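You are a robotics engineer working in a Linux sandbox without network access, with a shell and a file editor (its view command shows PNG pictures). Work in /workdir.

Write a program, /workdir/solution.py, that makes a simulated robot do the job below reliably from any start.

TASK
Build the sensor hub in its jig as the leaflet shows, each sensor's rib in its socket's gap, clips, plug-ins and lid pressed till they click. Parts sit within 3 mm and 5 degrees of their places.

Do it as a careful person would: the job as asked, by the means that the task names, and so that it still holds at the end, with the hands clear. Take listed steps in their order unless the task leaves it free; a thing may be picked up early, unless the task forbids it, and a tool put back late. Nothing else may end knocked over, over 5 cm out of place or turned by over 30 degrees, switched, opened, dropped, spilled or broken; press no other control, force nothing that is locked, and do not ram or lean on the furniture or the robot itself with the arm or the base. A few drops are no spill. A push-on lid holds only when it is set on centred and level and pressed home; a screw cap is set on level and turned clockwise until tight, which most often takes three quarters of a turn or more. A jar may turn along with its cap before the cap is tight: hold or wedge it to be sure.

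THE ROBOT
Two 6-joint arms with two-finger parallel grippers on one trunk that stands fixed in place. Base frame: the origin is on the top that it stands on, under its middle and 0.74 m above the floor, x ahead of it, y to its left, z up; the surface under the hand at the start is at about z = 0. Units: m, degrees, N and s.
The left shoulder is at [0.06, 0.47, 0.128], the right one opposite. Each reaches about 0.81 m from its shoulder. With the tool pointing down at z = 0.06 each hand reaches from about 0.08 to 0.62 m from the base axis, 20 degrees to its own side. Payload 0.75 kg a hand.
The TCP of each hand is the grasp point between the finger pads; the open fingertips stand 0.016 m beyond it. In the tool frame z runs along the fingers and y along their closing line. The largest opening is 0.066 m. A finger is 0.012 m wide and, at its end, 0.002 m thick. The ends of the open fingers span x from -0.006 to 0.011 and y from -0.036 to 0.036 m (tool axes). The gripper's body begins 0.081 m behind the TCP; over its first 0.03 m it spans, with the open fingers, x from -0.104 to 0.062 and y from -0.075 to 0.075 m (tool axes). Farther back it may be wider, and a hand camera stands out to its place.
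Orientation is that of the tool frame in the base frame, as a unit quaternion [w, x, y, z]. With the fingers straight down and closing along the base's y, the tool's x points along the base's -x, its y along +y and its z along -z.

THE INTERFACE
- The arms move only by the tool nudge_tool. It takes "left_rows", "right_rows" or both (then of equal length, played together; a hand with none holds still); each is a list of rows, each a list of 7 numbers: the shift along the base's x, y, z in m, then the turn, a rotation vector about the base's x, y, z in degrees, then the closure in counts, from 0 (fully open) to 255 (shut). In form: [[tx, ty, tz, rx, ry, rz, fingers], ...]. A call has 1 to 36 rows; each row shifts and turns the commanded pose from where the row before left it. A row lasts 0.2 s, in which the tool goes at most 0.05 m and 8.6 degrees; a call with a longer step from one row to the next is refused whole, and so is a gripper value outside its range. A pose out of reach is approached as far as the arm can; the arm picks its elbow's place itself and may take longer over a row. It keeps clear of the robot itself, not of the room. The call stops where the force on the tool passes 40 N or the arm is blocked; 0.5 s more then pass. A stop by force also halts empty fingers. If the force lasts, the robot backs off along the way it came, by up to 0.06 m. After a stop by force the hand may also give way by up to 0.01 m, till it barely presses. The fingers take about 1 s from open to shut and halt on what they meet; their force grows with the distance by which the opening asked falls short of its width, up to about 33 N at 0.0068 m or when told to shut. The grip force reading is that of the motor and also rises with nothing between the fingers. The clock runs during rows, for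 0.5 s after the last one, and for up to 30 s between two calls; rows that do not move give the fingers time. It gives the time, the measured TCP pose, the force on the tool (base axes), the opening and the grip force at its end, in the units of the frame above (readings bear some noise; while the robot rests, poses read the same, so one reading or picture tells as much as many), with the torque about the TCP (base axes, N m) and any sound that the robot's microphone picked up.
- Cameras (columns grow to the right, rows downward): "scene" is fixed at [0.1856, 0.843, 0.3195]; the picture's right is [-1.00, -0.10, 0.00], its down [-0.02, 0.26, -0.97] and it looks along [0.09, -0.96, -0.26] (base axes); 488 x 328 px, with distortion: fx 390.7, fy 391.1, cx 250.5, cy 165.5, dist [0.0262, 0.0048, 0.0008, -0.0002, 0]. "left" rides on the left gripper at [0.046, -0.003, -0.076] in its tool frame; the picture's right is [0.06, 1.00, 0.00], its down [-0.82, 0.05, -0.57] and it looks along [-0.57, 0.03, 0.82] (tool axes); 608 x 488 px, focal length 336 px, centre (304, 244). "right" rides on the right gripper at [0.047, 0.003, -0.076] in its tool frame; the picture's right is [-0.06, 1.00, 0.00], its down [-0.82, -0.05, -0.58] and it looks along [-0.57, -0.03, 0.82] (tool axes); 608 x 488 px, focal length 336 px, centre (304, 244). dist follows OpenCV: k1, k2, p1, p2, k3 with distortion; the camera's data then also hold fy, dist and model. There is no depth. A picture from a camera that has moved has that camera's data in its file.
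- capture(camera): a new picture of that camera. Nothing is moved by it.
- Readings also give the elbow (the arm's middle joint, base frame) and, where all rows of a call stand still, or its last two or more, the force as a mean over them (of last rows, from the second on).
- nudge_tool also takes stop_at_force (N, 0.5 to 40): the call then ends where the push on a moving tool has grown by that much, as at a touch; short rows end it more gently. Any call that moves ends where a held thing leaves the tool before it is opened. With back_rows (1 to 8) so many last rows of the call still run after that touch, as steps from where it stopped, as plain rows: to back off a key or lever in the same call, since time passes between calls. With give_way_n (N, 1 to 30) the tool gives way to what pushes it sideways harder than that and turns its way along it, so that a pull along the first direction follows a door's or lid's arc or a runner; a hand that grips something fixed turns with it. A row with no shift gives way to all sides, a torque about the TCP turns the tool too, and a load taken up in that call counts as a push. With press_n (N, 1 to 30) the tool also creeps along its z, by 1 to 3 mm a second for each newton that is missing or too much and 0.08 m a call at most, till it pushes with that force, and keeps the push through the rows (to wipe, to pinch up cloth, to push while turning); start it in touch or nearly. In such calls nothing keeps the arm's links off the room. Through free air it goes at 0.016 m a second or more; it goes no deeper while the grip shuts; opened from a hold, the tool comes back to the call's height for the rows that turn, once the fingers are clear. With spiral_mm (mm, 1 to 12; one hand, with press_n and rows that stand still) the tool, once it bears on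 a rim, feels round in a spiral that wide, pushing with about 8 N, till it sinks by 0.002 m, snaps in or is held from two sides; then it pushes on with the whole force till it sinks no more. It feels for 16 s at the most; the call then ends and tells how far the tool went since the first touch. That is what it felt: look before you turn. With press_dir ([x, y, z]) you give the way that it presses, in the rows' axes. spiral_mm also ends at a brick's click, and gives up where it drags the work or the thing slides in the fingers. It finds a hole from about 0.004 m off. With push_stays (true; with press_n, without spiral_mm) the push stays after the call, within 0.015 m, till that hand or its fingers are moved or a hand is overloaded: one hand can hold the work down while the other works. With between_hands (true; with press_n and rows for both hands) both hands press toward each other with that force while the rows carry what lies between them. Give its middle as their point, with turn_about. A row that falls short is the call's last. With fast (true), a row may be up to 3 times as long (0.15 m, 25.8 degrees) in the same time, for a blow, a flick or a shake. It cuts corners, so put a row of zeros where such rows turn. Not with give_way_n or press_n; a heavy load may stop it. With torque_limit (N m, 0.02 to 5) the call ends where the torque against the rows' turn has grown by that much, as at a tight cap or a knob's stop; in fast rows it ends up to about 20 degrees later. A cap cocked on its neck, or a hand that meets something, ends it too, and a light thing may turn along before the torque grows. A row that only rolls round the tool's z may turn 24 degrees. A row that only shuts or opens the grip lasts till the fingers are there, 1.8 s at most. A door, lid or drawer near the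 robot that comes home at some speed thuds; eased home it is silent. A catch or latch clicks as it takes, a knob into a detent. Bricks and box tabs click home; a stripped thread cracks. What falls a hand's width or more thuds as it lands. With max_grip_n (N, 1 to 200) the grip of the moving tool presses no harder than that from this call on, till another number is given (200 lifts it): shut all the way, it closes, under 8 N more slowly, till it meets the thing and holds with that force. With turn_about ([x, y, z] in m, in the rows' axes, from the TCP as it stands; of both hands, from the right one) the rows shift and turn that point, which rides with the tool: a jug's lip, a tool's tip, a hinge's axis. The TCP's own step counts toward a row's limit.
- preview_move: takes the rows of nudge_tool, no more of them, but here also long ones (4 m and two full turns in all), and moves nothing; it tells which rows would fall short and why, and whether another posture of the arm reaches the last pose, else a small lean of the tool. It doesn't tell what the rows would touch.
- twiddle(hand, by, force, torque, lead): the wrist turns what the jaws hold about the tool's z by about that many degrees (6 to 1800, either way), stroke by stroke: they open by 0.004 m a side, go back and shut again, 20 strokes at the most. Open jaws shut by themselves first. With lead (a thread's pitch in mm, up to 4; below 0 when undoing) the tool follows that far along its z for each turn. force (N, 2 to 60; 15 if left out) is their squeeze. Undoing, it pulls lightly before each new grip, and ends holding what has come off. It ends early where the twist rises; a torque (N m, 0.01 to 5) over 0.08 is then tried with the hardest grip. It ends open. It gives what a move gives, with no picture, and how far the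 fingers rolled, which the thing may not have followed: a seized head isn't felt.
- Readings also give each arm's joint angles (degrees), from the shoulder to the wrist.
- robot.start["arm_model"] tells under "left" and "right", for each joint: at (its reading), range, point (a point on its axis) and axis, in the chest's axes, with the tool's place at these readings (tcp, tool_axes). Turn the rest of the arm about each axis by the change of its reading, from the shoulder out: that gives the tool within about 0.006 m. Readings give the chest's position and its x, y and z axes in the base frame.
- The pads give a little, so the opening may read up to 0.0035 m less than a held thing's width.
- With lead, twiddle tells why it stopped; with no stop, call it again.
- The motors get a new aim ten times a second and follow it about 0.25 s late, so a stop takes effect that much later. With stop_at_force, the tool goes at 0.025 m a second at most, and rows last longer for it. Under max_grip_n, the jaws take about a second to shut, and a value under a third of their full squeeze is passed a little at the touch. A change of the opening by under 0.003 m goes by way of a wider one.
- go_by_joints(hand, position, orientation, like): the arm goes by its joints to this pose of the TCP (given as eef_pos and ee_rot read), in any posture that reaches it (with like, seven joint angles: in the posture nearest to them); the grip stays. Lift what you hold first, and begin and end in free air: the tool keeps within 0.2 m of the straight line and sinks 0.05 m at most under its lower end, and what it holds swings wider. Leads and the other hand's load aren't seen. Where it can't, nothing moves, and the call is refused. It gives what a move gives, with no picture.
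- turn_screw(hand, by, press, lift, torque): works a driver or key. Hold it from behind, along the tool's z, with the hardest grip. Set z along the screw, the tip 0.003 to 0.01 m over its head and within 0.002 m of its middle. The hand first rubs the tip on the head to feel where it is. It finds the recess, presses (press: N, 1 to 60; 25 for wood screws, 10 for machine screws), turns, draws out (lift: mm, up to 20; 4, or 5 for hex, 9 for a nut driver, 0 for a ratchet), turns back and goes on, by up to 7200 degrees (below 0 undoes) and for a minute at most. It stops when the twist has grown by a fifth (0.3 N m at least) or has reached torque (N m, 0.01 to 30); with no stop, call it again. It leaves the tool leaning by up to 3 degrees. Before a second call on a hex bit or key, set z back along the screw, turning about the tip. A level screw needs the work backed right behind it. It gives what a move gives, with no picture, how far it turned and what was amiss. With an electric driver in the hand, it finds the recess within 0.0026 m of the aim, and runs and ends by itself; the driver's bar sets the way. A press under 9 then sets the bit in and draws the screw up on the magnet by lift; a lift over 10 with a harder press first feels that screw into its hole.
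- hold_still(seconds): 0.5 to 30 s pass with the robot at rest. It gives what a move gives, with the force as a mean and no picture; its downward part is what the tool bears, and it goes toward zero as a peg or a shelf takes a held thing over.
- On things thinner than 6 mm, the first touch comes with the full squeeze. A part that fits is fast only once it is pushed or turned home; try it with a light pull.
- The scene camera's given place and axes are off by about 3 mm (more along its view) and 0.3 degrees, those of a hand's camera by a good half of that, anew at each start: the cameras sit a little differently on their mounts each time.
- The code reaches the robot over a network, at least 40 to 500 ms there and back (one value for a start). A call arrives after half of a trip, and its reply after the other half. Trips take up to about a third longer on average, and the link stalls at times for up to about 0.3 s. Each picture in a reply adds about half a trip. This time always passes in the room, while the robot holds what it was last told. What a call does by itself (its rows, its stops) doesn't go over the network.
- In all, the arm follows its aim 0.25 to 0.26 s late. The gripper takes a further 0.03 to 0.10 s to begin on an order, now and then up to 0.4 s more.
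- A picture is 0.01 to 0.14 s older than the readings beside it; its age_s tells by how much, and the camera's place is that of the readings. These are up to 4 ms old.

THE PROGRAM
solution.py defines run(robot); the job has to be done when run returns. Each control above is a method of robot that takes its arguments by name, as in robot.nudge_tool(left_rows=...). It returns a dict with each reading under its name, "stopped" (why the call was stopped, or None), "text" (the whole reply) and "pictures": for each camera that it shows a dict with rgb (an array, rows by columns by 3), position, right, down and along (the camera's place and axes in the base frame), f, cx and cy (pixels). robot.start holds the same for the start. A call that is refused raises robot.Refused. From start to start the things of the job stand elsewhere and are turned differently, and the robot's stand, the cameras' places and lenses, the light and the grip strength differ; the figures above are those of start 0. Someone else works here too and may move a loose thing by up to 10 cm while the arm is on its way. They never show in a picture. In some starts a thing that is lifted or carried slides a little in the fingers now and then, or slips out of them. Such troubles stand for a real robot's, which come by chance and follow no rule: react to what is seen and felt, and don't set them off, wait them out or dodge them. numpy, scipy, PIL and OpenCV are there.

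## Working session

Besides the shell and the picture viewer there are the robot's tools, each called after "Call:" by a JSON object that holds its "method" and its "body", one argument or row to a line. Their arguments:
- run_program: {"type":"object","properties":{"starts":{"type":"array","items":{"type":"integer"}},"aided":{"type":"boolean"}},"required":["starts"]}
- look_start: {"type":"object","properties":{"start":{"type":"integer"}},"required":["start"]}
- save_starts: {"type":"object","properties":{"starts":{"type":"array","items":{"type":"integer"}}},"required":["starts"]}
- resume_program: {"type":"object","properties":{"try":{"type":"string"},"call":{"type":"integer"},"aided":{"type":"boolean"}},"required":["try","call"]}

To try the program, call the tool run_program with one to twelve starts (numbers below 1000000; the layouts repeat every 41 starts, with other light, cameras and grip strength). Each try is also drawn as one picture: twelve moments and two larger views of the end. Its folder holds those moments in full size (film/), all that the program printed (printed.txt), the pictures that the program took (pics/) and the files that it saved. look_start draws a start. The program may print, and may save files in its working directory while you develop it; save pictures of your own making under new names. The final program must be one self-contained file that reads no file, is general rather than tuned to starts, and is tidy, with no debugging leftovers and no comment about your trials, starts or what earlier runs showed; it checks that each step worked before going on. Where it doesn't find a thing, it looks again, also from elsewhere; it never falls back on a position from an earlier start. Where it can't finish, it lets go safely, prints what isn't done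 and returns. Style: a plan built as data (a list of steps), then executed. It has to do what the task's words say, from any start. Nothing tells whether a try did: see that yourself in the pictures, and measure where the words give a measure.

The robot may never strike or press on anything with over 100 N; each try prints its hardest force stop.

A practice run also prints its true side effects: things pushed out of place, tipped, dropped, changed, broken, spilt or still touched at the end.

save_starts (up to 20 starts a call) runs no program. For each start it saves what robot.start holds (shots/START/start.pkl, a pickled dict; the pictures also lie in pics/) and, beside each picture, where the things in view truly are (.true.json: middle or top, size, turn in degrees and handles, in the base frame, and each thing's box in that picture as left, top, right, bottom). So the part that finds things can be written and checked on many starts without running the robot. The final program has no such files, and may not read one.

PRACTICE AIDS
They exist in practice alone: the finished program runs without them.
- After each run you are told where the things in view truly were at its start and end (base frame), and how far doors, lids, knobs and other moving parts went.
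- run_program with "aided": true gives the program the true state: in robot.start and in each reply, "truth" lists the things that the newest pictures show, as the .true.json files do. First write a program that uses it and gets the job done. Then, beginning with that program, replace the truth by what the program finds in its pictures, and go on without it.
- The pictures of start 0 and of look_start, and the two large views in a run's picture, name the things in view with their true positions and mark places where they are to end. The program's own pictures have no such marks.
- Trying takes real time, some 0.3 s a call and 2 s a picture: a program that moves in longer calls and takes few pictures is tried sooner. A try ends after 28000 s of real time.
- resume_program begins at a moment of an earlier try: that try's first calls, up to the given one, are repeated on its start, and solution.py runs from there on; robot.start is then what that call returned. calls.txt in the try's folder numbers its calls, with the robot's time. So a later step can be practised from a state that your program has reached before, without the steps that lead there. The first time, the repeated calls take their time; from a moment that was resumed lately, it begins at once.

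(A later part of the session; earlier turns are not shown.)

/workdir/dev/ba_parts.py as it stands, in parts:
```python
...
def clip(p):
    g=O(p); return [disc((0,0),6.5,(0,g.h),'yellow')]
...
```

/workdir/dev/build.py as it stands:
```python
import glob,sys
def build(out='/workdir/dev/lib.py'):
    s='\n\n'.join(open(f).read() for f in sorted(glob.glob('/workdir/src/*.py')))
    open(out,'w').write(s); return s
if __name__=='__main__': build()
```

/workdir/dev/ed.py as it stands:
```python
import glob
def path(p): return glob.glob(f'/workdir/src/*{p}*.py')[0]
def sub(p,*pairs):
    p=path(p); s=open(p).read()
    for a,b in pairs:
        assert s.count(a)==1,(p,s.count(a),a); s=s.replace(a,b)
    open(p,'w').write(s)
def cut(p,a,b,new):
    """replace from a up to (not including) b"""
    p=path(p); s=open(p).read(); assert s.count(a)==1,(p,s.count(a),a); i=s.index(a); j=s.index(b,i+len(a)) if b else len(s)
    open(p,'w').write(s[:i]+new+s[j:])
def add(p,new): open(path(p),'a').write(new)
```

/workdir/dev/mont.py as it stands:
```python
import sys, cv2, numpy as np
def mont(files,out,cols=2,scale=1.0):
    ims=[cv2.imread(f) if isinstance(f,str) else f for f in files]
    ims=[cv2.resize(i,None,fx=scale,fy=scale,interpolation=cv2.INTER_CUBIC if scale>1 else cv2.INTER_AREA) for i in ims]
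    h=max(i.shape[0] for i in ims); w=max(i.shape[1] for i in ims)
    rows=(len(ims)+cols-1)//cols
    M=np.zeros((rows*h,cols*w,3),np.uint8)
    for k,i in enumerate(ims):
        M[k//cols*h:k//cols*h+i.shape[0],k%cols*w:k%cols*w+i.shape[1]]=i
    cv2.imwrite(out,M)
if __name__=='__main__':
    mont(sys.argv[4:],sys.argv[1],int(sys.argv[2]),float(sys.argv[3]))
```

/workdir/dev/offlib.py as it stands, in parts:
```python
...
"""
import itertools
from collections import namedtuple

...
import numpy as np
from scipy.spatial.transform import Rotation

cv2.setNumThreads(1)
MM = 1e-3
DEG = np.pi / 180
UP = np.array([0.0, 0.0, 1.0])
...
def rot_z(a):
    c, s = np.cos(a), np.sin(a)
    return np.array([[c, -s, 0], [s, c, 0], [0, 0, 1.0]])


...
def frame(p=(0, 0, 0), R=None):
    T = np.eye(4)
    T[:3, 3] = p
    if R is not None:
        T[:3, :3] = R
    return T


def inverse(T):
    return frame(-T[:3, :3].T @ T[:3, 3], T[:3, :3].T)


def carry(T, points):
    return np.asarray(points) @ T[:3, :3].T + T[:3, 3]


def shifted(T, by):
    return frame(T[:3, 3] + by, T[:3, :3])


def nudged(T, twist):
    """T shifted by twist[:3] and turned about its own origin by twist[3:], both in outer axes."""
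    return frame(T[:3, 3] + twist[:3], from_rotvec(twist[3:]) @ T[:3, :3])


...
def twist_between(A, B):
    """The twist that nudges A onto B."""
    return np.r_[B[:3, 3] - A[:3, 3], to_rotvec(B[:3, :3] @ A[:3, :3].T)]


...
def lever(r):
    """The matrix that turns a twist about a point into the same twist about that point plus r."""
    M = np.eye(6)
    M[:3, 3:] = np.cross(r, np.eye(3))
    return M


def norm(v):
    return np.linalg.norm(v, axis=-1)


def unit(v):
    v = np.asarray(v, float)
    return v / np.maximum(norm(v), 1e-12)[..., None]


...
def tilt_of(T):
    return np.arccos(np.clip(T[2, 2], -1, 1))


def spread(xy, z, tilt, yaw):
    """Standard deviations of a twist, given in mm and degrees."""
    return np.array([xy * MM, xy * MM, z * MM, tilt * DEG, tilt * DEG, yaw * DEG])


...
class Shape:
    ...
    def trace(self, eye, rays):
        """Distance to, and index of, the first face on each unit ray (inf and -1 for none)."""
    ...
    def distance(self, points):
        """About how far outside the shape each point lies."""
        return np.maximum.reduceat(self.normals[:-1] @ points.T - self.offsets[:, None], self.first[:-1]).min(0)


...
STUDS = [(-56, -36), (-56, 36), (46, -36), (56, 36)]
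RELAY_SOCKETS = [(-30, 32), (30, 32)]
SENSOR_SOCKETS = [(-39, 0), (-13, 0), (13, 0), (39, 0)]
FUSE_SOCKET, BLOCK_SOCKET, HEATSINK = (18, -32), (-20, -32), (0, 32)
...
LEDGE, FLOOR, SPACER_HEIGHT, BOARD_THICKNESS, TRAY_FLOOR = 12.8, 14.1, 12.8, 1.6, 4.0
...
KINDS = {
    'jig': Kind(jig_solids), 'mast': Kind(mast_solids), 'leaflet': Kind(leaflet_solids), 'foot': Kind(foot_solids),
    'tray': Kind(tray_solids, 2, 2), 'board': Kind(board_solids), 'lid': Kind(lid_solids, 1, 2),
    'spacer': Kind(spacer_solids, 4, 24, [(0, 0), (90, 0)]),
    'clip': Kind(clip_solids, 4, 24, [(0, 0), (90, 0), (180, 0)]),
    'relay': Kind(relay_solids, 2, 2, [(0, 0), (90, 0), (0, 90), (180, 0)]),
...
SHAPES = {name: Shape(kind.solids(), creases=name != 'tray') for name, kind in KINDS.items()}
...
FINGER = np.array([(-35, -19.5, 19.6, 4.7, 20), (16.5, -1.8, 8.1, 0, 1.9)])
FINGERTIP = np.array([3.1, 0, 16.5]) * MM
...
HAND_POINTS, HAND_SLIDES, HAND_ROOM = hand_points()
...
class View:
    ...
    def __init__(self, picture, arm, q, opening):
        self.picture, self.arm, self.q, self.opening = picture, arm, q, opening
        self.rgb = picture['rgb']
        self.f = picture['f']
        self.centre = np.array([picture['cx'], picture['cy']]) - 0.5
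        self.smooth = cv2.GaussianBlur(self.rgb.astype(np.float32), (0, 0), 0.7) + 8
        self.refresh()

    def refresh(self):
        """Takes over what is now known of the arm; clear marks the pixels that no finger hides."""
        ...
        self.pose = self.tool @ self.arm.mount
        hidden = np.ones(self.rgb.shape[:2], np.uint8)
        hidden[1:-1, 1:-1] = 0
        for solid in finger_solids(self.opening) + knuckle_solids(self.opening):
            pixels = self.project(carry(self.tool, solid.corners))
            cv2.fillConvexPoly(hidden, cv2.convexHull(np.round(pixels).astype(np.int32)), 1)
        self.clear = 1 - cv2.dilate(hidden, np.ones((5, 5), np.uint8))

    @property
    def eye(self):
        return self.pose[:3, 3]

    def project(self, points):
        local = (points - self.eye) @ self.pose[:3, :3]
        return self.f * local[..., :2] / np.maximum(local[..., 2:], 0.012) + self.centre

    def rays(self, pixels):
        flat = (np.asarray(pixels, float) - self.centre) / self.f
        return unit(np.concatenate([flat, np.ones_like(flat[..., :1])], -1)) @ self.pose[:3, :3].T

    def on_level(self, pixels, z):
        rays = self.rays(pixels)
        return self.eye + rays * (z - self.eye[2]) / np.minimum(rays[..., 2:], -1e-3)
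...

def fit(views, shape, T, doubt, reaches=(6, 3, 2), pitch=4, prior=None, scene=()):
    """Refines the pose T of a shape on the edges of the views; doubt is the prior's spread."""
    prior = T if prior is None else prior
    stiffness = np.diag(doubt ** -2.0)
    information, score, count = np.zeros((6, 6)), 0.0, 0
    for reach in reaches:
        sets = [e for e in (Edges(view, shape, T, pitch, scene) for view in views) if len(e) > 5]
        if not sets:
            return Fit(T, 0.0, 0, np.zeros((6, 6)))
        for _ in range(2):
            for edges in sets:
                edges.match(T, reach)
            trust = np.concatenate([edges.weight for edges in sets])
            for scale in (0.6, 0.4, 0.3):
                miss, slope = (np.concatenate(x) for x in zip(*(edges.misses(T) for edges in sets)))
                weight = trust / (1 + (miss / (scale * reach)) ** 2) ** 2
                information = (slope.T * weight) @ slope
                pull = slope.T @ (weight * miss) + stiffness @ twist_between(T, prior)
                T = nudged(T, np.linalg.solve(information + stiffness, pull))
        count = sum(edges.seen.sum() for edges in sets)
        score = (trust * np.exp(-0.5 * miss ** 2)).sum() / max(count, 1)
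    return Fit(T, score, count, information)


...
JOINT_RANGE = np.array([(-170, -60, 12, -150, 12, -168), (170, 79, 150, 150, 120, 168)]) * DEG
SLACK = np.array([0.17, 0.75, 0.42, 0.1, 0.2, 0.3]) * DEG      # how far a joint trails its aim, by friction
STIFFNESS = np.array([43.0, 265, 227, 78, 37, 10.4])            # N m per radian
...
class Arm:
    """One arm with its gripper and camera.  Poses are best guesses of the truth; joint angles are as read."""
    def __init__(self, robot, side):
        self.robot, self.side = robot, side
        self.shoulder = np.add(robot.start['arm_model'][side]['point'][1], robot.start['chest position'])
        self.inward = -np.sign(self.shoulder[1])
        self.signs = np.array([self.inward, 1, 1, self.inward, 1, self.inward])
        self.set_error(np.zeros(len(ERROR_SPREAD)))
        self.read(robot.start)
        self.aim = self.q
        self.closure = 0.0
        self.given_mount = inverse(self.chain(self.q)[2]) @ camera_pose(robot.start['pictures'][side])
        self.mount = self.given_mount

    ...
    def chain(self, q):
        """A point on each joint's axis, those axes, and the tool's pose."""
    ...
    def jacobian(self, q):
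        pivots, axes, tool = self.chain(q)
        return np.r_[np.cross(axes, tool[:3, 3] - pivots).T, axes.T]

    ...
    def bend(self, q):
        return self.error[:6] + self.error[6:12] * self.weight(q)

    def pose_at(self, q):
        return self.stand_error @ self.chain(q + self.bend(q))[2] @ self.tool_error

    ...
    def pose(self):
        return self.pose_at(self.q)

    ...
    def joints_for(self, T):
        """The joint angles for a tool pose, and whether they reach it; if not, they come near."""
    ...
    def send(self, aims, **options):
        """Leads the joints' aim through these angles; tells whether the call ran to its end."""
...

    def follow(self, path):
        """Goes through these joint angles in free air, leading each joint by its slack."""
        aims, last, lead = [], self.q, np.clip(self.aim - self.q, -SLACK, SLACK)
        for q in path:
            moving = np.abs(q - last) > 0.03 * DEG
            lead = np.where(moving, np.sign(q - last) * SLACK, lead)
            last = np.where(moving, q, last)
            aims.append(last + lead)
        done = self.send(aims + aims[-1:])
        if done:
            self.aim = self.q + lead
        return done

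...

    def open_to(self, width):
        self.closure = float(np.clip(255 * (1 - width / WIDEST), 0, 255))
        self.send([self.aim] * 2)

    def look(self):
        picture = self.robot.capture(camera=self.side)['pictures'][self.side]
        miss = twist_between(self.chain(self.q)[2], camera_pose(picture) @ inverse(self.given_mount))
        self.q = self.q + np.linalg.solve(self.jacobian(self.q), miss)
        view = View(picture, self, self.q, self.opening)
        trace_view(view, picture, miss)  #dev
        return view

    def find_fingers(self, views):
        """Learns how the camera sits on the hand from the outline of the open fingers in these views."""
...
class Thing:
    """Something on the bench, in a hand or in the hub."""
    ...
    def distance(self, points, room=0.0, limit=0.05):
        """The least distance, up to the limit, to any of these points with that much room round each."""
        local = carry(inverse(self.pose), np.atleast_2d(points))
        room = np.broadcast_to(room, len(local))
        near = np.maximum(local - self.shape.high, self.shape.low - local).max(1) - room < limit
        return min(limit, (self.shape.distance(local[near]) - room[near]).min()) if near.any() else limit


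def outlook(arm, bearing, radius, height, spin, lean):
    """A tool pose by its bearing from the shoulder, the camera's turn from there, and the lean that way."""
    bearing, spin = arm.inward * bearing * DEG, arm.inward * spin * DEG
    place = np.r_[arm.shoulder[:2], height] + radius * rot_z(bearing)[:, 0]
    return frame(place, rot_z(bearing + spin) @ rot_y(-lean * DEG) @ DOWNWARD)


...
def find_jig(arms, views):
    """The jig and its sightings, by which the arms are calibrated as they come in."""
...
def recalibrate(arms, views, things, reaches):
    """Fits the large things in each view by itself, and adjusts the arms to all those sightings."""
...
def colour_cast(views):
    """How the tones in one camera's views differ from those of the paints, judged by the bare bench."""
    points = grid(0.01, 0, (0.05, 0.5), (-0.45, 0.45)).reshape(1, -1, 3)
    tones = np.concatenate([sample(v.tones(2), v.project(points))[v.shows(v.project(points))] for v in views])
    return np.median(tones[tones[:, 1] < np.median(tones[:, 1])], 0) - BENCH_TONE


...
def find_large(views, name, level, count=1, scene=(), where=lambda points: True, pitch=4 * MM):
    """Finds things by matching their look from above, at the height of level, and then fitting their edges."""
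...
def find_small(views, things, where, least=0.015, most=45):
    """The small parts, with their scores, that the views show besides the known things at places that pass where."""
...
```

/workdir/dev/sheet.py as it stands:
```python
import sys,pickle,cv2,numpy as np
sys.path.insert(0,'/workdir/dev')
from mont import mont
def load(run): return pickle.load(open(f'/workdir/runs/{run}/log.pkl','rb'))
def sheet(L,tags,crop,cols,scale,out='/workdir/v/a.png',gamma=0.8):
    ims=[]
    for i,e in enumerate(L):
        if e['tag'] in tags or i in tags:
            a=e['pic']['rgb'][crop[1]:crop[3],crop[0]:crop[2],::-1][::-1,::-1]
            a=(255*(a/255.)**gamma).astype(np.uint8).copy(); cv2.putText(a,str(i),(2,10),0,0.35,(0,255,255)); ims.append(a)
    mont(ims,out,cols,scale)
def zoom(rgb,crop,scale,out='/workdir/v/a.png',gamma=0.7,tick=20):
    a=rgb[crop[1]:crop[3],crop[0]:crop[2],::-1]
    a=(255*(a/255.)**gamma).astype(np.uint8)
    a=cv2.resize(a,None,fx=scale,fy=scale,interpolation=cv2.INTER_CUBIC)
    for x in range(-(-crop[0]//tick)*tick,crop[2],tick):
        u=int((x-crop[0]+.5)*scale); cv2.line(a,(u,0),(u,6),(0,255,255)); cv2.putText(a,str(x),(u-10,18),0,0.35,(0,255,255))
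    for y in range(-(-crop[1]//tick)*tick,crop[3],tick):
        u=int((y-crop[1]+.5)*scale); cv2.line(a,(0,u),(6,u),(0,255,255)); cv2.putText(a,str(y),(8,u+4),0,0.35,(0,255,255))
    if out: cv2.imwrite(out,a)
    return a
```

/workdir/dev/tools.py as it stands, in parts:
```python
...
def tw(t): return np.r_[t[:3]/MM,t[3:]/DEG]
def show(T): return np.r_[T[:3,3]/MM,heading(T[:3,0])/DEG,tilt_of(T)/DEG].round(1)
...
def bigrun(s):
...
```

View /workdir/v/a.png

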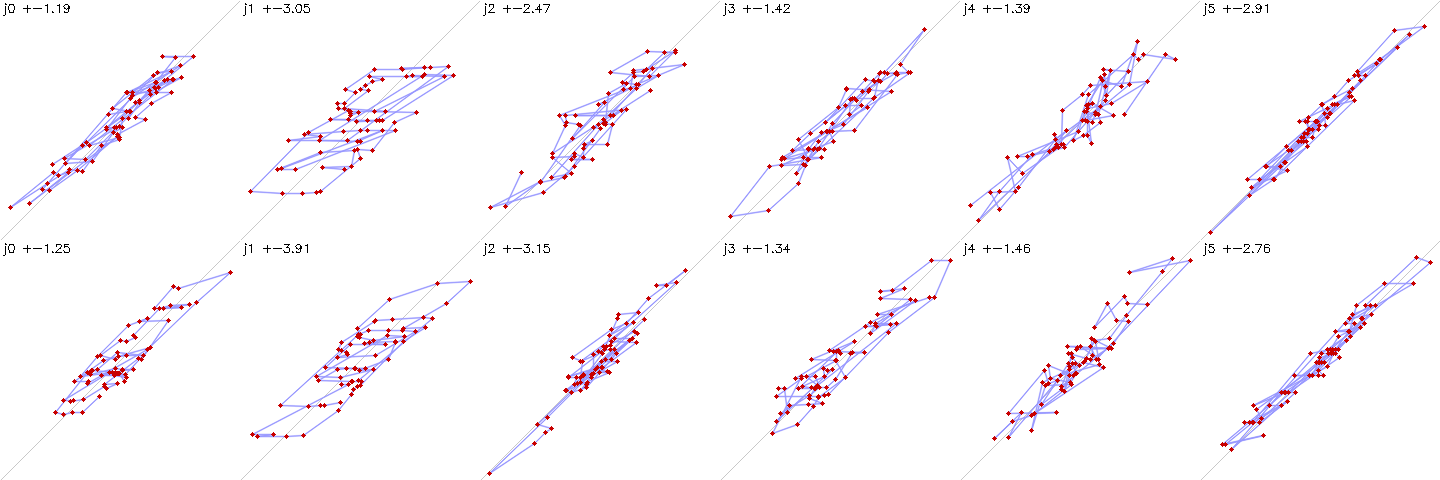

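```bash
cd /workdir/dev && cat > t.py <<'E'
from ed import *
sub('30_view',
("def fit(views, shape, T, doubt, reaches=(6, 3, 2), pitch=4, prior=None, scene=()):\n    \"\"\"Refines the pose T of a shape on the edges of the views; doubt is the prior's spread.\"\"\"",
 "def fit(views, shape, T, doubt, reaches=(6, 3, 2), pitch=4, prior=None, scene=(), axes=np.eye(3)):\n    \"\"\"Refines the pose T of a shape on the edges of the views; doubt is the prior's spread in the given axes.\"\"\""),
("    stiffness = np.diag(doubt ** -2.0)\n","    stiffness = np.kron(np.eye(2), axes) / doubt ** 2 @ np.kron(np.eye(2), axes.T)\n"),
("""        self.smooth = cv2.GaussianBlur(self.rgb.astype(np.float32), (0, 0), 0.7) + 8
        self.refresh()
""","""        self.refresh()
"""),
("""    @property
    def eye(self):""","""    @property
    @functools.lru_cache(10)
    def smooth(self):
        return cv2.GaussianBlur(self.rgb.astype(np.float32), (0, 0), 0.7) + 8

    @property
    def eye(self):"""))
sub('00_head',("import itertools\n","import functools\nimport itertools\n"),
("from scipy.spatial.transform import Rotation\n","from scipy.spatial.distance import cdist\nfrom scipy.spatial.transform import Rotation\n"),
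("def nudged(T","def raised(T, by):\n    return shifted(T, by * UP)\n\n\ndef nudged(T"))
sub('40_arm',("[0.17, 0.75, 0.42, 0.1, 0.2, 0.3]) * DEG      #","[0.15, 0.75, 0.26, 0.09, 0.04, 0.2]) * DEG   #"),
("        self.closure = 0.0\n","        self.closure = 0.0\n        self.held, self.hold = None, None      # the part in the fingers and its pose in the tool's frame\n"))
cut('40_arm',"    def follow(self","    def open_to(",'''    def follow(self, path, rest=1):
        """Goes through these joint angles in free air, leading each joint by its slack."""
        aims, last, lead = [], self.q, np.clip(self.aim - self.q, -SLACK, SLACK)
        for q in path:
            moving = np.abs(q - last) > 0.02 * DEG
            lead = np.where(moving, np.sign(q - last) * SLACK, lead)
            last = np.where(moving, q, last)
            aims.append(last + lead)
        done = self.send(aims + aims[-1:] * rest)
        if done:
            self.aim = self.q + lead
        return done

    def line(self, A, B, step=0.012):
        """Joint angles along the straight way between two tool poses."""
        twist = twist_between(A, B)
        n = int(norm(twist[:3]) / step + norm(twist[3:]) / (6 * DEG)) + 1
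        return [self.joints_for(nudged(A, twist * (k + 1) / n))[0] for k in range(n)]

    def swing(self, start, end):
        """Joint angles between two postures, with the tool's height changing evenly."""
        A, B = self.pose_at(start), self.pose_at(end)
        n = int(max(norm(B[:3, 3] - A[:3, 3]) / 0.025, norm(end - start) / (8 * DEG))) + 1
        path = []
        for t in np.arange(1, n) / n:
            T = self.pose_at(start + t * (end - start))
            T[2, 3] = A[2, 3] + t * (B[2, 3] - A[2, 3])
            path.append(self.joints_for(T)[0])
        return path + [end]

    def miss(self, T, point=FINGERTIP):
        """How far a point of the tool is from where it would be at the pose T."""
        return carry(T, point) - carry(self.pose, point)

    def go(self, T, step=0.012):
        return self.follow(self.line(self.pose, T, step))

    def inch(self, T, point):
        """A small move to the pose T.  The heavy joints aren't stirred for a trifle: the wrist puts the point right."""
        step = self.joints_for(T)[0] - self.q
        trifle = np.where(step * (self.aim - self.q) < 0, 0.3, [0.3, 0.05, 0.05, 0, 0, 0]) * DEG
        idle = (np.abs(step) < trifle) & (np.arange(6) < 3)
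        J = (lever(T[:3, :3] @ point) @ self.jacobian(self.q + self.bend(self.q)))[[0, 1, 5]]
        step[3:] += np.linalg.solve(J[:, 3:], J[:, idle] @ step[idle])
        return self.follow([self.q + step * ~idle * share for share in (0.6, 1)])

    def home_in(self, T, within, point=FINGERTIP):
        """Inches to the pose T till a point of the tool is that near to it sideways, and about as high."""
        for _ in range(6):
            miss = self.miss(T, point)
            trace('   miss', miss / MM, twist_between(self.pose, T)[3:] / DEG)  #dev
            if norm(miss[:2]) < within and abs(miss[2]) < 2 * MM:
                return True
            self.inch(T, point)
        return False

    def body(self, q, opening):
        """Points on the hand, the forearm and what is held, and the room that each of them needs."""
        T, pivots = self.pose_at(q), self.chain(q + self.bend(q))[0]
        load = carry(T @ self.hold, self.held.shape.probes) if self.held else np.empty((0, 3))
        return (np.r_[carry(T, HAND_POINTS + opening * HAND_SLIDES), np.linspace(*pivots[2:4], 6), load],
                np.r_[HAND_ROOM, np.full(6, 0.04), np.zeros(len(load))])

''')
open('/workdir/src/70_cell.py','w').write('''# ---------------------------------------------------------------------------- moving about and looking round

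# Outlooks: bearing from the shoulder, radius, height, turn of the camera and lean.
PARK = (0, 0.25, 0.22, 0, -10)
SURVEY = [PARK, (5, 0.40, 0.22, 0, -10), (15, 0.40, 0.22, 90, -5), (32, 0.44, 0.22, 0, -5), (35, 0.46, 0.22, 120, 0),
          (52, 0.47, 0.21, 0, 0), (72, 0.46, 0.21, 0, -5), (66, 0.46, 0.11, 0, 10), (62, 0.50, 0.11, 100, 0),
          (72, 0.50, 0.11, -100, 0), (72, 0.44, 0.21, -80, -5), (75, 0.38, 0.21, 60, -10), (60, 0.30, 0.22, 0, -15),
          (45, 0.30, 0.22, -100, -10), (55, 0.24, 0.22, 110, -10), (100, 0.20, 0.22, 0, -10), (50, 0.17, 0.22, 0, -10)]
CRUISE_HEIGHTS = (0.045, 0.08, 0.12, 0.17, 0.23)
CRUISE_ROOM = 0.014


class Setback(Exception):
    """Something didn't go as it should; the step is begun anew."""


class Cell:
    """The two arms and all that is known to be on the bench."""

    def __init__(self, robot):
        self.arms = [Arm(robot, side) for side in ('left', 'right')]
        self.things = [Thing('mast', np.eye(4))] + [Thing('foot', frame(arm.shoulder * (1, 1, 0))) for arm in self.arms]
        self.jig = None

    def named(self, *names):
        return [thing for thing in self.things if thing.name in names]

    def besides(self, *things):
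        return [thing for thing in self.things if thing not in things]

    def other(self, arm):
        return self.arms[1 - self.arms.index(arm)]

    def room(self, points, needs, limit=0.02):
        """How far these points keep from the bench and the things on it, beyond what each needs."""
        gaps = cdist([thing.middle for thing in self.things], points) - needs
        near = [thing for thing, gap in zip(self.things, gaps.min(1)) if gap < thing.shape.radius + limit]
        return min([(points[:, 2] - needs).min(), limit] + [thing.distance(points, needs, limit) for thing in near])

    def route(self, arm, T):
        """Joint angles along the lowest way to the pose T that is clear of the things and of the other arm."""
        def room(q):
            points, needs = arm.body(q, arm.opening)
            return min(self.room(points, needs), (cdist(points, others) - needs[:, None] - others_need).min() - 0.02)

        def lowest(q):
            points, needs = arm.body(q, arm.opening)
            return (points[:, 2] - needs).min()

        others, others_need = self.other(arm).body(self.other(arm).q, self.other(arm).opening)
        A, end, ways = arm.pose, arm.joints_for(T)[0], []
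        B, enough = arm.pose_at(end), min(CRUISE_ROOM, room(arm.q) - MM, room(end) - MM)
        for drawn_in, height in itertools.product((0, 0.08, 0.16), CRUISE_HEIGHTS):
            up = arm.line(A, raised(A, max(0, height - lowest(arm.q))), 0.025)
            down = arm.line(B, raised(B, max(0, height - lowest(end))), 0.02)[::-1] + [end]
            stops = [up[-1], down[0]]
            if drawn_in:
                poses = map(arm.pose_at, stops)
                stops[1:1] = [arm.joints_for(shifted(P, drawn_in * unit((arm.shoulder - P[:3, 3]) * (1, 1, 0))))[0]
                              for P in poses]
            across = [q for a, b in zip(stops, stops[1:]) for q in arm.swing(a, b)]
            ways.append((min(map(room, up + across + down)), up + up[-1:] + across + down))
            if ways[-1][0] >= enough and min(map(room, across)) >= CRUISE_ROOM:
                return ways[-1][1]
        least, way = max(ways, key=lambda entry: entry[0])
        trace('tight route', least / MM, enough / MM)  #dev
        if least < min(enough, 0):
            raise Setback('there is no clear way for the arm')
        return way

    def travel(self, arm, T):
        if not arm.follow(self.route(arm, T), rest=3):
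            raise Setback('the arm was stopped on its way')

    def park(self, arm):
        if norm(arm.miss(outlook(arm, *PARK))) > 0.03:
            self.travel(arm, outlook(arm, *PARK))

    def tour(self):
        """Pictures of the whole bench by both hands."""
        views = []
        for arm in self.arms:
            self.park(arm)
        for arm in self.arms:
            for stop in SURVEY:
                self.travel(arm, outlook(arm, *stop))
                views.append(arm.look())
            self.park(arm)
        return views

    def survey(self):
        """Calibrates the arms on what they see, and finds everything."""
        views = self.tour()
        for arm in self.arms:
            arm.find_fingers([view for view in views if view.arm is arm])
        for view in views:
            view.refresh()
        self.jig = find_jig(self.arms, views)[0]
        if not self.jig:
            raise Setback('the jig is not to be seen')
        recalibrate(self.arms, views, [self.jig], (8, 4, 2, 2))
        for arm in self.arms:
            arm.cast = colour_cast([view for view in views if view.arm is arm])
        self.things.append(self.jig)
        for name, level in (('lid', 0.05), ('board', 0.003), ('tray', 0.007)):
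            self.things += find_large(views, name, level, KINDS[name].count, self.things)
        self.things += find_large(views, 'leaflet', 0, 1, self.things, lambda p: carry(inverse(self.jig.pose), p)[..., 1] > 0)
        self.sightings = recalibrate(self.arms, views, self.things, (4, 2, 2))
        large = [thing for thing in self.things if thing.name != 'tray']
        free = lambda p: p[2] < 0.006 and -0.07 < p[0] < 0.7 and abs(p[1]) < 0.56 and all(t.distance(p) > 0.004 for t in large)
        self.things += [thing for thing, _ in find_small(views, self.things, free)]
''')
E
python3 t.py; cat > t.py <<'E'
from tools import *
for s in (41,5,9,19):
    arms,views,things=bigrun(s)
    for a in arms: print(s,a.side,a.error[:6]/DEG,a.error[6:12]/DEG,tw(a.error[12:18]),tw(a.error[18:]))
E
python3 t.py
```

```text
41 left [ 0.45  0.3   0.72 -4.09 -2.08 -2.52] [ 0.    0.02 -0.09 -0.14 -0.24  0.01] [ 1.11  0.66 -0.71  0.02  0.01 -0.42] [ 0.07  1.7  -0.49 -0.31 -0.61  0.2 ]
41 right [-0.62 -0.11  0.23  0.09  1.4  -0.89] [ 0.   -0.01  0.05 -0.77  0.04  0.  ] [ 0.95  0.68 -0.97 -0.1   0.01 -0.15] [-0.07 -1.7  -0.53 -0.3  -0.11 -0.08]
5 left [-1.02  0.24  0.59  3.39 -2.2   1.59] [ 0.    0.01 -0.13 -0.51 -0.47  0.02] [-0.53 -1.16 -0.95  0.01 -0.08  0.2 ] [-0.07 -2.2   0.5   0.33 -0.32 -0.07]
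5 right [-0.55 -0.11  0.44  0.98 -0.24 -2.66] [ 0.   -0.   -0.13 -0.56 -0.11  0.  ] [-0.15 -0.79 -0.82 -0.13  0.07 -0.33] [ 0.07  2.2   0.36 -0.14  0.08 -0.06]
9 left [ 1.15 -0.1  -0.44 -5.12 -0.17  1.21] [ 0.    0.01  0.1   0.02 -0.18 -0.01] [-0.32 -1.01 -1.81 -0.11 -0.06  0.18] [ 0.04  2.87 -0.48 -0.5   0.25  0.13]
9 right [-0.41  0.36 -0.33  0.46  1.63 -1.48] [ 0.   -0.04 -0.02 -0.16 -0.03 -0.  ] [-0.17 -0.63  0.25 -0.1   0.01 -0.19] [-0.04 -2.87  0.72 -0.15  0.07 -0.05]
19 left [-0.11 -0.27  0.27  2.61  2.23  0.24] [ 0.    0.01 -0.16 -0.1  -0.08  0.  ] [ 0.21 -1.35 -0.58 -0.05 -0.03  0.02] [ 0.02 -0.63 -0.36  0.16  0.3   0.  ]
19 right [ 0.15 -0.1  -0.66  1.2  -1.17 -1.93] [ 0.   -0.02  0.13 -0.55  0.05 -0.  ] [ 0.57 -0.31 -0.58 -0.13  0.04 -0.16] [-0.02  0.63  0.63 -0.02  0.38  0.03]
```

```bash
cd /workdir/dev && cat > t.py <<'E'
from ed import *
cut('70_cell',"    def room(self","    def route(","")
sub('70_cell',("""        def room(q):
            points, needs = arm.body(q, arm.opening)
            return min(self.room(points, needs), (cdist(points, others) - needs[:, None] - others_need).min() - 0.02)
""","""        def room(q):
            points, needs = arm.body(q, arm.opening)
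            between = (cdist(points, others) - needs[:, None] - others_need).min()
            return min(clearance(self.things, points, needs, 0.02), between - 0.02)
"""))
sub('50_bench',("def outlook(",'''def clearance(things, points, needs, limit):
    """How far, up to the limit, these points keep from the bench and the things, beyond what each needs."""
    gaps = (cdist([thing.middle for thing in things], points) - needs).min(1)
    near = [thing for thing, gap in zip(things, gaps) if gap < thing.shape.radius + limit]
    return min([(points[:, 2] - needs).min(), limit] + [thing.distance(points, needs, limit) for thing in near])


def outlook('''))
sub('20_models',("spacer_solids, 4, 24","spacer_solids, 4, 12"),("clip_solids, 4, 24","clip_solids, 4, 12"))
open('/workdir/src/65_grasps.py','w').write('''# ---------------------------------------------------------------------------- choosing grasps

# The part's axis along which the fingers close, its width there, and the middle and half size of the face for the pads.
Grip = namedtuple('Grip', 'axis width middle half')
GRIPS = {
    'spacer': [Grip(0, 12.4, (0, 0, 8), (3, 4.8))],
    'clip': [Grip(0, 13, (0, 0, 8), (3, 5))],
    'relay': [Grip(1, 15, (0, 0, 15), (10, 9)), Grip(0, 20, (0, 0, 15), (7.5, 9))],
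    'fuse': [Grip(1, 4.8, (0, 0, 14), (9, 5)), Grip(0, 19, (0, 0, 14.5), (2, 4.5))],
    'block': [Grip(1, 14.1, (0, 0, 12.5), (12, 5.5)), Grip(0, 25, (0, 0, 12.5), (7, 5.5))],
    'sensor': [Grip(1, 10, (-4.5, 0, 8.5), (5.5, 4)), Grip(0, 20, (0, 0, 8.5), (5, 4))],
    'board': [Grip(1, 16, (*HEATSINK, 12), (11, 9)), Grip(0, 22, (*HEATSINK, 13), (8, 9))],
    'lid': [Grip(1, 31.2, (0, 0, 53.5), (12, 7.5))],
}
RIMS = {'relay': 5.9, 'fuse': 6.5, 'block': 5.9, 'sensor': 3.6}     # how deep a part sits in its socket
PAD = np.array([3.1, 0, 12]) * MM
FINGER_END = np.array([(x, 0, FINGER[1, 0]) for x in FINGER[1, 1:3]]) * MM

Stance = namedtuple('Stance', 'cost tool gap')
Move = namedtuple('Move', 'cost arm hold width start end')


def alike(name, T):
    """All the poses in which a part looks as at T."""
    turns = KINDS[name].turns
    return [T @ frame(R=rot_z(2 * np.pi * k / turns)) for k in range(turns)]


def families(name, T):
    """Those poses, grouped by which way is up in the part."""
    return [alike(name, T)] if abs(T[2, 2]) > 0.99 else [[P] for P in alike(name, T)]


def holds(name, start, end, rim):
    """Ways to hold a part with the fingers above the ground at both poses: cost, its pose in the tool, its width."""
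    ups = start[2, :3], end[2, :3]
    for grip, side, angle in itertools.product(GRIPS[name], (-1, 1), np.arange(0, 360, 10) * DEG):
        y, across = side * np.eye(3)[grip.axis], np.eye(3)[1 - grip.axis]
        z = np.sin(angle) * across - np.cos(angle) * UP
        askew = max(abs(y @ up) for up in ups)
        if askew > 0.45 or max(z @ up for up in ups) > -np.cos(58 * DEG):
            continue
        R, middle = np.c_[np.cross(y, z), y, z], np.array(grip.middle) * MM
        tool = frame(middle - R @ PAD, R)
        for up, above in zip(ups, (0.3 * MM, (rim + 1) * MM if rim else 0.3 * MM)):
            short = (SHAPES[name].corners @ up).min() + above - (carry(tool, FINGER_END) @ up).min()
            tool = shifted(tool, max(short, 0) * (up - (up @ y) * y))
        face = [middle + (a * grip.half[0] * across + b * grip.half[1] * UP) * MM
                for a, b in itertools.product(np.linspace(-0.9, 0.9, 10), repeat=2)]
        x, _, depth = carry(inverse(tool), face).T / MM
        covered = (depth < FINGER[1, 0]) & (x > np.interp(depth, *FINGER.T[:2])) & (x < np.interp(depth, *FINGER.T[:3:2]))
        area = 4 * np.prod(grip.half) * covered.mean()
        if area > 10:
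            yield 40 / area + (askew / 0.2) ** 2, inverse(tool), grip.width * MM


def postures(arm, tools):
    """Those of the tool poses that the arm reaches, easiest first: cost, pose, joint angles."""
    found = []
    for T in tools:
        q, reached = arm.joints_for(T)
        if reached and arm.joints_for(raised(T, 0.025))[1]:
            strain = np.maximum(np.r_[JOINT_RANGE[0] - q, q - JOINT_RANGE[1]] / (15 * DEG) + 1, 0)
            found.append((((np.pi - tilt_of(T)) / (30 * DEG)) ** 2 + 2 * strain @ strain + 0.05 * abs(q[5]), T, q))
    return sorted(found, key=lambda entry: entry[0])


def best_stance(arm, name, choices, hold, width, things):
    """Of the postures, the one that is easiest and leaves most room, with the gap to keep on each side of the part."""
    best = Stance(np.inf, None, 0)
    lifts = np.outer((2.5 * MM, 9 * MM, 20 * MM), UP)[:, None]
    for cost, T, q in choices:
        for gap in np.array([6, 4, 2.5, 1.5]) * MM:
            if cost + crampedness(gap) >= best.cost - 0.05:
                break
            points, needs = arm.body(q, width + 2 * gap)
            room = clearance(things + [Thing(name, T @ hold)], np.concatenate(points + lifts), np.tile(needs, 3), 4 * MM)
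            if cost + crampedness(room) < best.cost - 0.05:
                best = Stance(cost + crampedness(room), T, gap)
    return best


def crampedness(room):
    return max(4 * MM / room - 1, 0) if room > 0.3 * MM else np.inf


def plan_move(arms, name, start, end, things, rim=0):
    """The best way to carry a part from one pose to another in one grasp, or None."""
    options, best = [], None
    near = [arm for arm in arms if max(norm(T[:3, 3] - arm.shoulder) for T in (start, end)) < 0.83]
    for starts, ends in itertools.product(families(name, start), families(name, end)):
        for (cost, hold, width), arm in itertools.product(holds(name, starts[0], ends[0], rim), near):
            first = postures(arm, [T @ inverse(hold) for T in starts])
            last = first and postures(arm, [T @ inverse(hold) for T in ends])
            if last:
                options.append((cost + first[0][0] + last[0][0], Move(cost, arm, hold, width, first, last)))
    for least, move in sorted(options, key=lambda entry: entry[0]):
        if best and least > best.cost - 0.3:
            break
        first = best_stance(move.arm, name, move.start, move.hold, move.width, things)
        if first.cost < np.inf:
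            last = best_stance(move.arm, name, move.end, move.hold, move.width, things)
            cost = move.cost + first.cost + last.cost
            if cost < (best.cost if best else np.inf):
                best = move._replace(cost=cost, start=first, end=last)
    return best
''')
E
python3 t.py; cat > t.py <<'E'
from tools import *
devlog.QUIET=True
def lean(T): return round(float(np.arcsin(-T[2,0])/DEG))
for s in map(int,sys.argv[1:]):
    arms,views,things=bigrun(s); jig=things[0]; t=time.time()
    things+=[Thing(n,T) for n,T,sc in pickle.load(open(f'../v/small{s}.pkl','rb'))]
    top=FLOOR+SPACER_HEIGHT+1.6
    plan=[('spacer',(*p,FLOOR)) for p in STUDS]+[('board',(0,0,top-1.6))]+[('clip',(*p,top)) for p in STUDS]+[('relay',(*p,top)) for p in RELAY_SOCKETS]+[('fuse',(*FUSE_SOCKET,top)),('block',(*BLOCK_SOCKET,top))]+[('sensor',(*p,top)) for p in SENSOR_SOCKETS]+[('lid',(0,0,LEDGE))]
    done=[]; out=[]
    for n,p in plan:
        part=[x for x in things if x.name==n and x not in done][0]; E=jig.pose@frame(np.array(p)*MM)
        m=plan_move(arms,n,part.pose,E,[x for x in things if x is not part],RIMS.get(n,0))
        out.append(f'{n[:2]} {m.arm.side[0]}{m.cost:.1f} w{m.width/MM:.0f} {lean(m.start.tool)}/{lean(m.end.tool)} g{m.start.gap/MM:.0f}/{m.end.gap/MM:.0f}' if m else f'{n.upper()} {show(part.pose)}')
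        part.pose=E; done.append(part)
    print(s,round(time.time()-t),' | '.join(out))
E
python3 t.py 41 5 9 19 27 29 35 38
```

```text
41 3 sp l0.8 w12 0/0 g6/6 | sp l1.2 w12 -10/-10 g4/6 | sp l0.8 w12 0/0 g6/6 | sp l1.2 w12 10/10 g6/6 | bo l1.1 w22 0/0 g6/6 | cl l1.4 w13 0/0 g6/6 | cl l0.8 w13 0/0 g6/6 | cl l0.8 w13 0/0 g6/6 | cl r0.8 w13 0/0 g6/6 | re r0.3 w15 0/0 g6/6 | re r0.7 w15 -11/-10 g6/6 | FUSE [ 168.5 -394.7    1.    98.2   78.5] | bl r0.4 w25 -1/0 g6/6 | se r2.4 w20 -20/-20 g2/6 | se r1.5 w10 0/0 g6/6 | se r1.0 w10 0/0 g6/6 | se r3.1 w10 30/30 g6/6 | li r0.3 w31 0/0 g6/6
5 3 sp r1.3 w12 -10/-10 g6/6 | sp r0.8 w12 0/0 g6/6 | sp l0.8 w12 0/0 g6/6 | sp r0.8 w12 0/0 g6/6 | bo r1.8 w16 -20/-20 g6/6 | cl r0.8 w13 0/0 g6/6 | cl r0.9 w13 0/0 g4/6 | cl r0.8 w13 0/0 g6/6 | cl r0.8 w13 0/0 g4/6 | re l0.3 w15 0/0 g6/6 | re r0.3 w15 0/0 g6/6 | FUSE [112.9 174.6   2.5 177.2  92. ] | bl l0.5 w25 -1/0 g6/6 | se l0.7 w20 0/0 g6/6 | se l2.0 w10 -10/-10 g6/6 | se l1.5 w10 -10/-10 g6/6 | se l0.9 w10 0/0 g6/6 | li l0.3 w31 0/0 g6/6
9 2 sp l1.1 w12 0/0 g6/6 | sp l0.8 w12 0/0 g6/6 | SPACER [ 136.3 -100.     6.    95.6   91.8] | sp r0.8 w12 0/0 g6/6 | bo l0.5 w16 10/10 g6/6 | cl l1.0 w13 -10/-10 g6/6 | cl l0.8 w13 0/0 g6/6 | cl l0.9 w13 10/10 g6/6 | cl l1.6 w13 20/20 g6/6 | re r0.3 w15 0/0 g4/6 | re r0.3 w15 0/0 g6/6 | fu r7.5 w19 49/-40 g2/6 | bl r0.5 w25 1/0 g6/6 | se r0.7 w20 -1/0 g6/6 | se r1.4 w10 -10/-10 g6/6 | se r0.9 w10 0/0 g6/6 | se r0.9 w10 0/0 g6/6 | li r0.3 w31 0/0 g6/6
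19 3 sp l0.8 w12 0/0 g6/6 | sp l0.7 w12 0/0 g6/6 | sp l1.7 w12 -10/-10 g6/6 | sp r1.0 w12 10/10 g6/6 | bo l0.7 w22 0/0 g6/6 | cl l1.2 w13 -10/-10 g6/6 | cl l0.8 w13 0/0 g6/6 | cl l0.8 w13 0/0 g6/6 | cl l1.0 w13 10/10 g6/6 | re r0.3 w15 1/0 g6/6 | re l1.1 w15 20/20 g6/6 | fu r7.0 w19 48/-40 g6/4 | bl r0.4 w25 1/0 g6/6 | se r0.8 w20 1/0 g6/6 | se r1.5 w10 -10/-10 g6/6 | se r1.0 w10 0/0 g6/6 | se l1.0 w10 0/0 g6/6 | li r0.3 w31 0/0 g6/6
27 3 sp l0.7 w12 0/0 g6/6 | sp l1.5 w12 -10/-10 g6/6 | sp r0.8 w12 0/0 g6/6 | sp l5.9 w12 -38/50 g6/4 | bo l0.3 w16 0/0 g6/6 | cl l0.7 w13 0/0 g6/6 | cl l0.8 w13 0/0 g6/6 | cl l0.8 w13 0/0 g6/6 | cl r1.0 w13 -10/-10 g6/6 | re r0.3 w15 0/0 g6/6 | re r0.3 w15 -1/0 g6/6 | FUSE [ 416.5 -326.4    1.8 -153.2   93.4] | bl r0.7 w14 -10/-10 g6/6 | se r0.7 w20 -1/0 g6/6 | se r1.1 w10 0/0 g6/6 | se l1.0 w10 0/0 g6/6 | se r1.0 w10 -1/0 g6/6 | li r0.3 w31 0/0 g6/6
29 3 sp l1.6 w12 0/0 g6/6 | sp l1.3 w12 0/0 g6/6 | sp l0.8 w12 0/0 g6/6 | sp r1.0 w12 10/10 g6/6 | bo l0.3 w16 0/0 g6/6 | cl l0.8 w13 0/0 g6/6 | cl l0.8 w13 0/0 g6/6 | cl l0.7 w13 0/0 g6/6 | cl l1.0 w13 10/10 g6/6 | re r0.7 w15 -10/-10 g6/6 | re r16.0 w20 41/-50 g2/2 | FUSE [ 554.2 -292.6    1.6 -123.5   89.6] | bl r0.7 w25 11/10 g6/6 | se r0.8 w20 0/0 g6/6 | se r0.9 w10 0/0 g6/6 | se r1.0 w10 0/0 g6/6 | se r1.0 w10 -1/0 g6/6 | li r0.3 w31 0/0 g6/6
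35 3 sp l0.8 w12 0/0 g6/6 | sp l0.8 w12 0/0 g6/6 | sp l1.0 w12 0/0 g6/6 | sp r0.8 w12 0/0 g6/6 | bo l0.4 w16 0/0 g6/6 | cl l1.5 w13 -10/-10 g6/6 | cl l0.9 w13 0/0 g6/6 | cl l0.9 w13 10/10 g6/4 | cl r0.8 w13 0/0 g6/6 | re r0.7 w15 0/0 g4/6 | re r0.3 w15 0/0 g6/6 | fu r7.0 w19 -37/50 g6/4 | bl r0.4 w14 0/0 g6/6 | SENSOR [ 159.6 -232.5    7.1 -103.5   92.4] | se r1.1 w10 0/0 g6/6 | se r1.0 w10 -1/0 g6/6 | se r1.0 w10 0/0 g6/6 | li r0.3 w31 0/0 g6/6
38 3 sp l0.8 w12 0/0 g6/6 | sp l0.8 w12 0/0 g6/6 | sp l1.7 w12 -10/-10 g6/6 | sp l1.3 w12 -10/-10 g6/6 | bo l0.3 w16 0/0 g6/6 | cl l0.8 w13 0/0 g6/6 | cl l0.8 w13 0/0 g6/6 | cl l0.8 w13 0/0 g6/6 | cl r0.8 w13 0/0 g6/6 | re r0.3 w15 0/0 g6/6 | re r0.3 w15 0/0 g6/6 | fu r0.4 w5 0/0 g6/6 | bl r0.4 w14 0/0 g6/6 | se l1.3 w20 -11/-10 g6/6 | se r1.0 w10 0/0 g6/6 | se r1.4 w10 -10/-10 g6/6 | se r1.0 w10 -1/0 g6/6 | li r0.3 w31 0/0 g6/6
```

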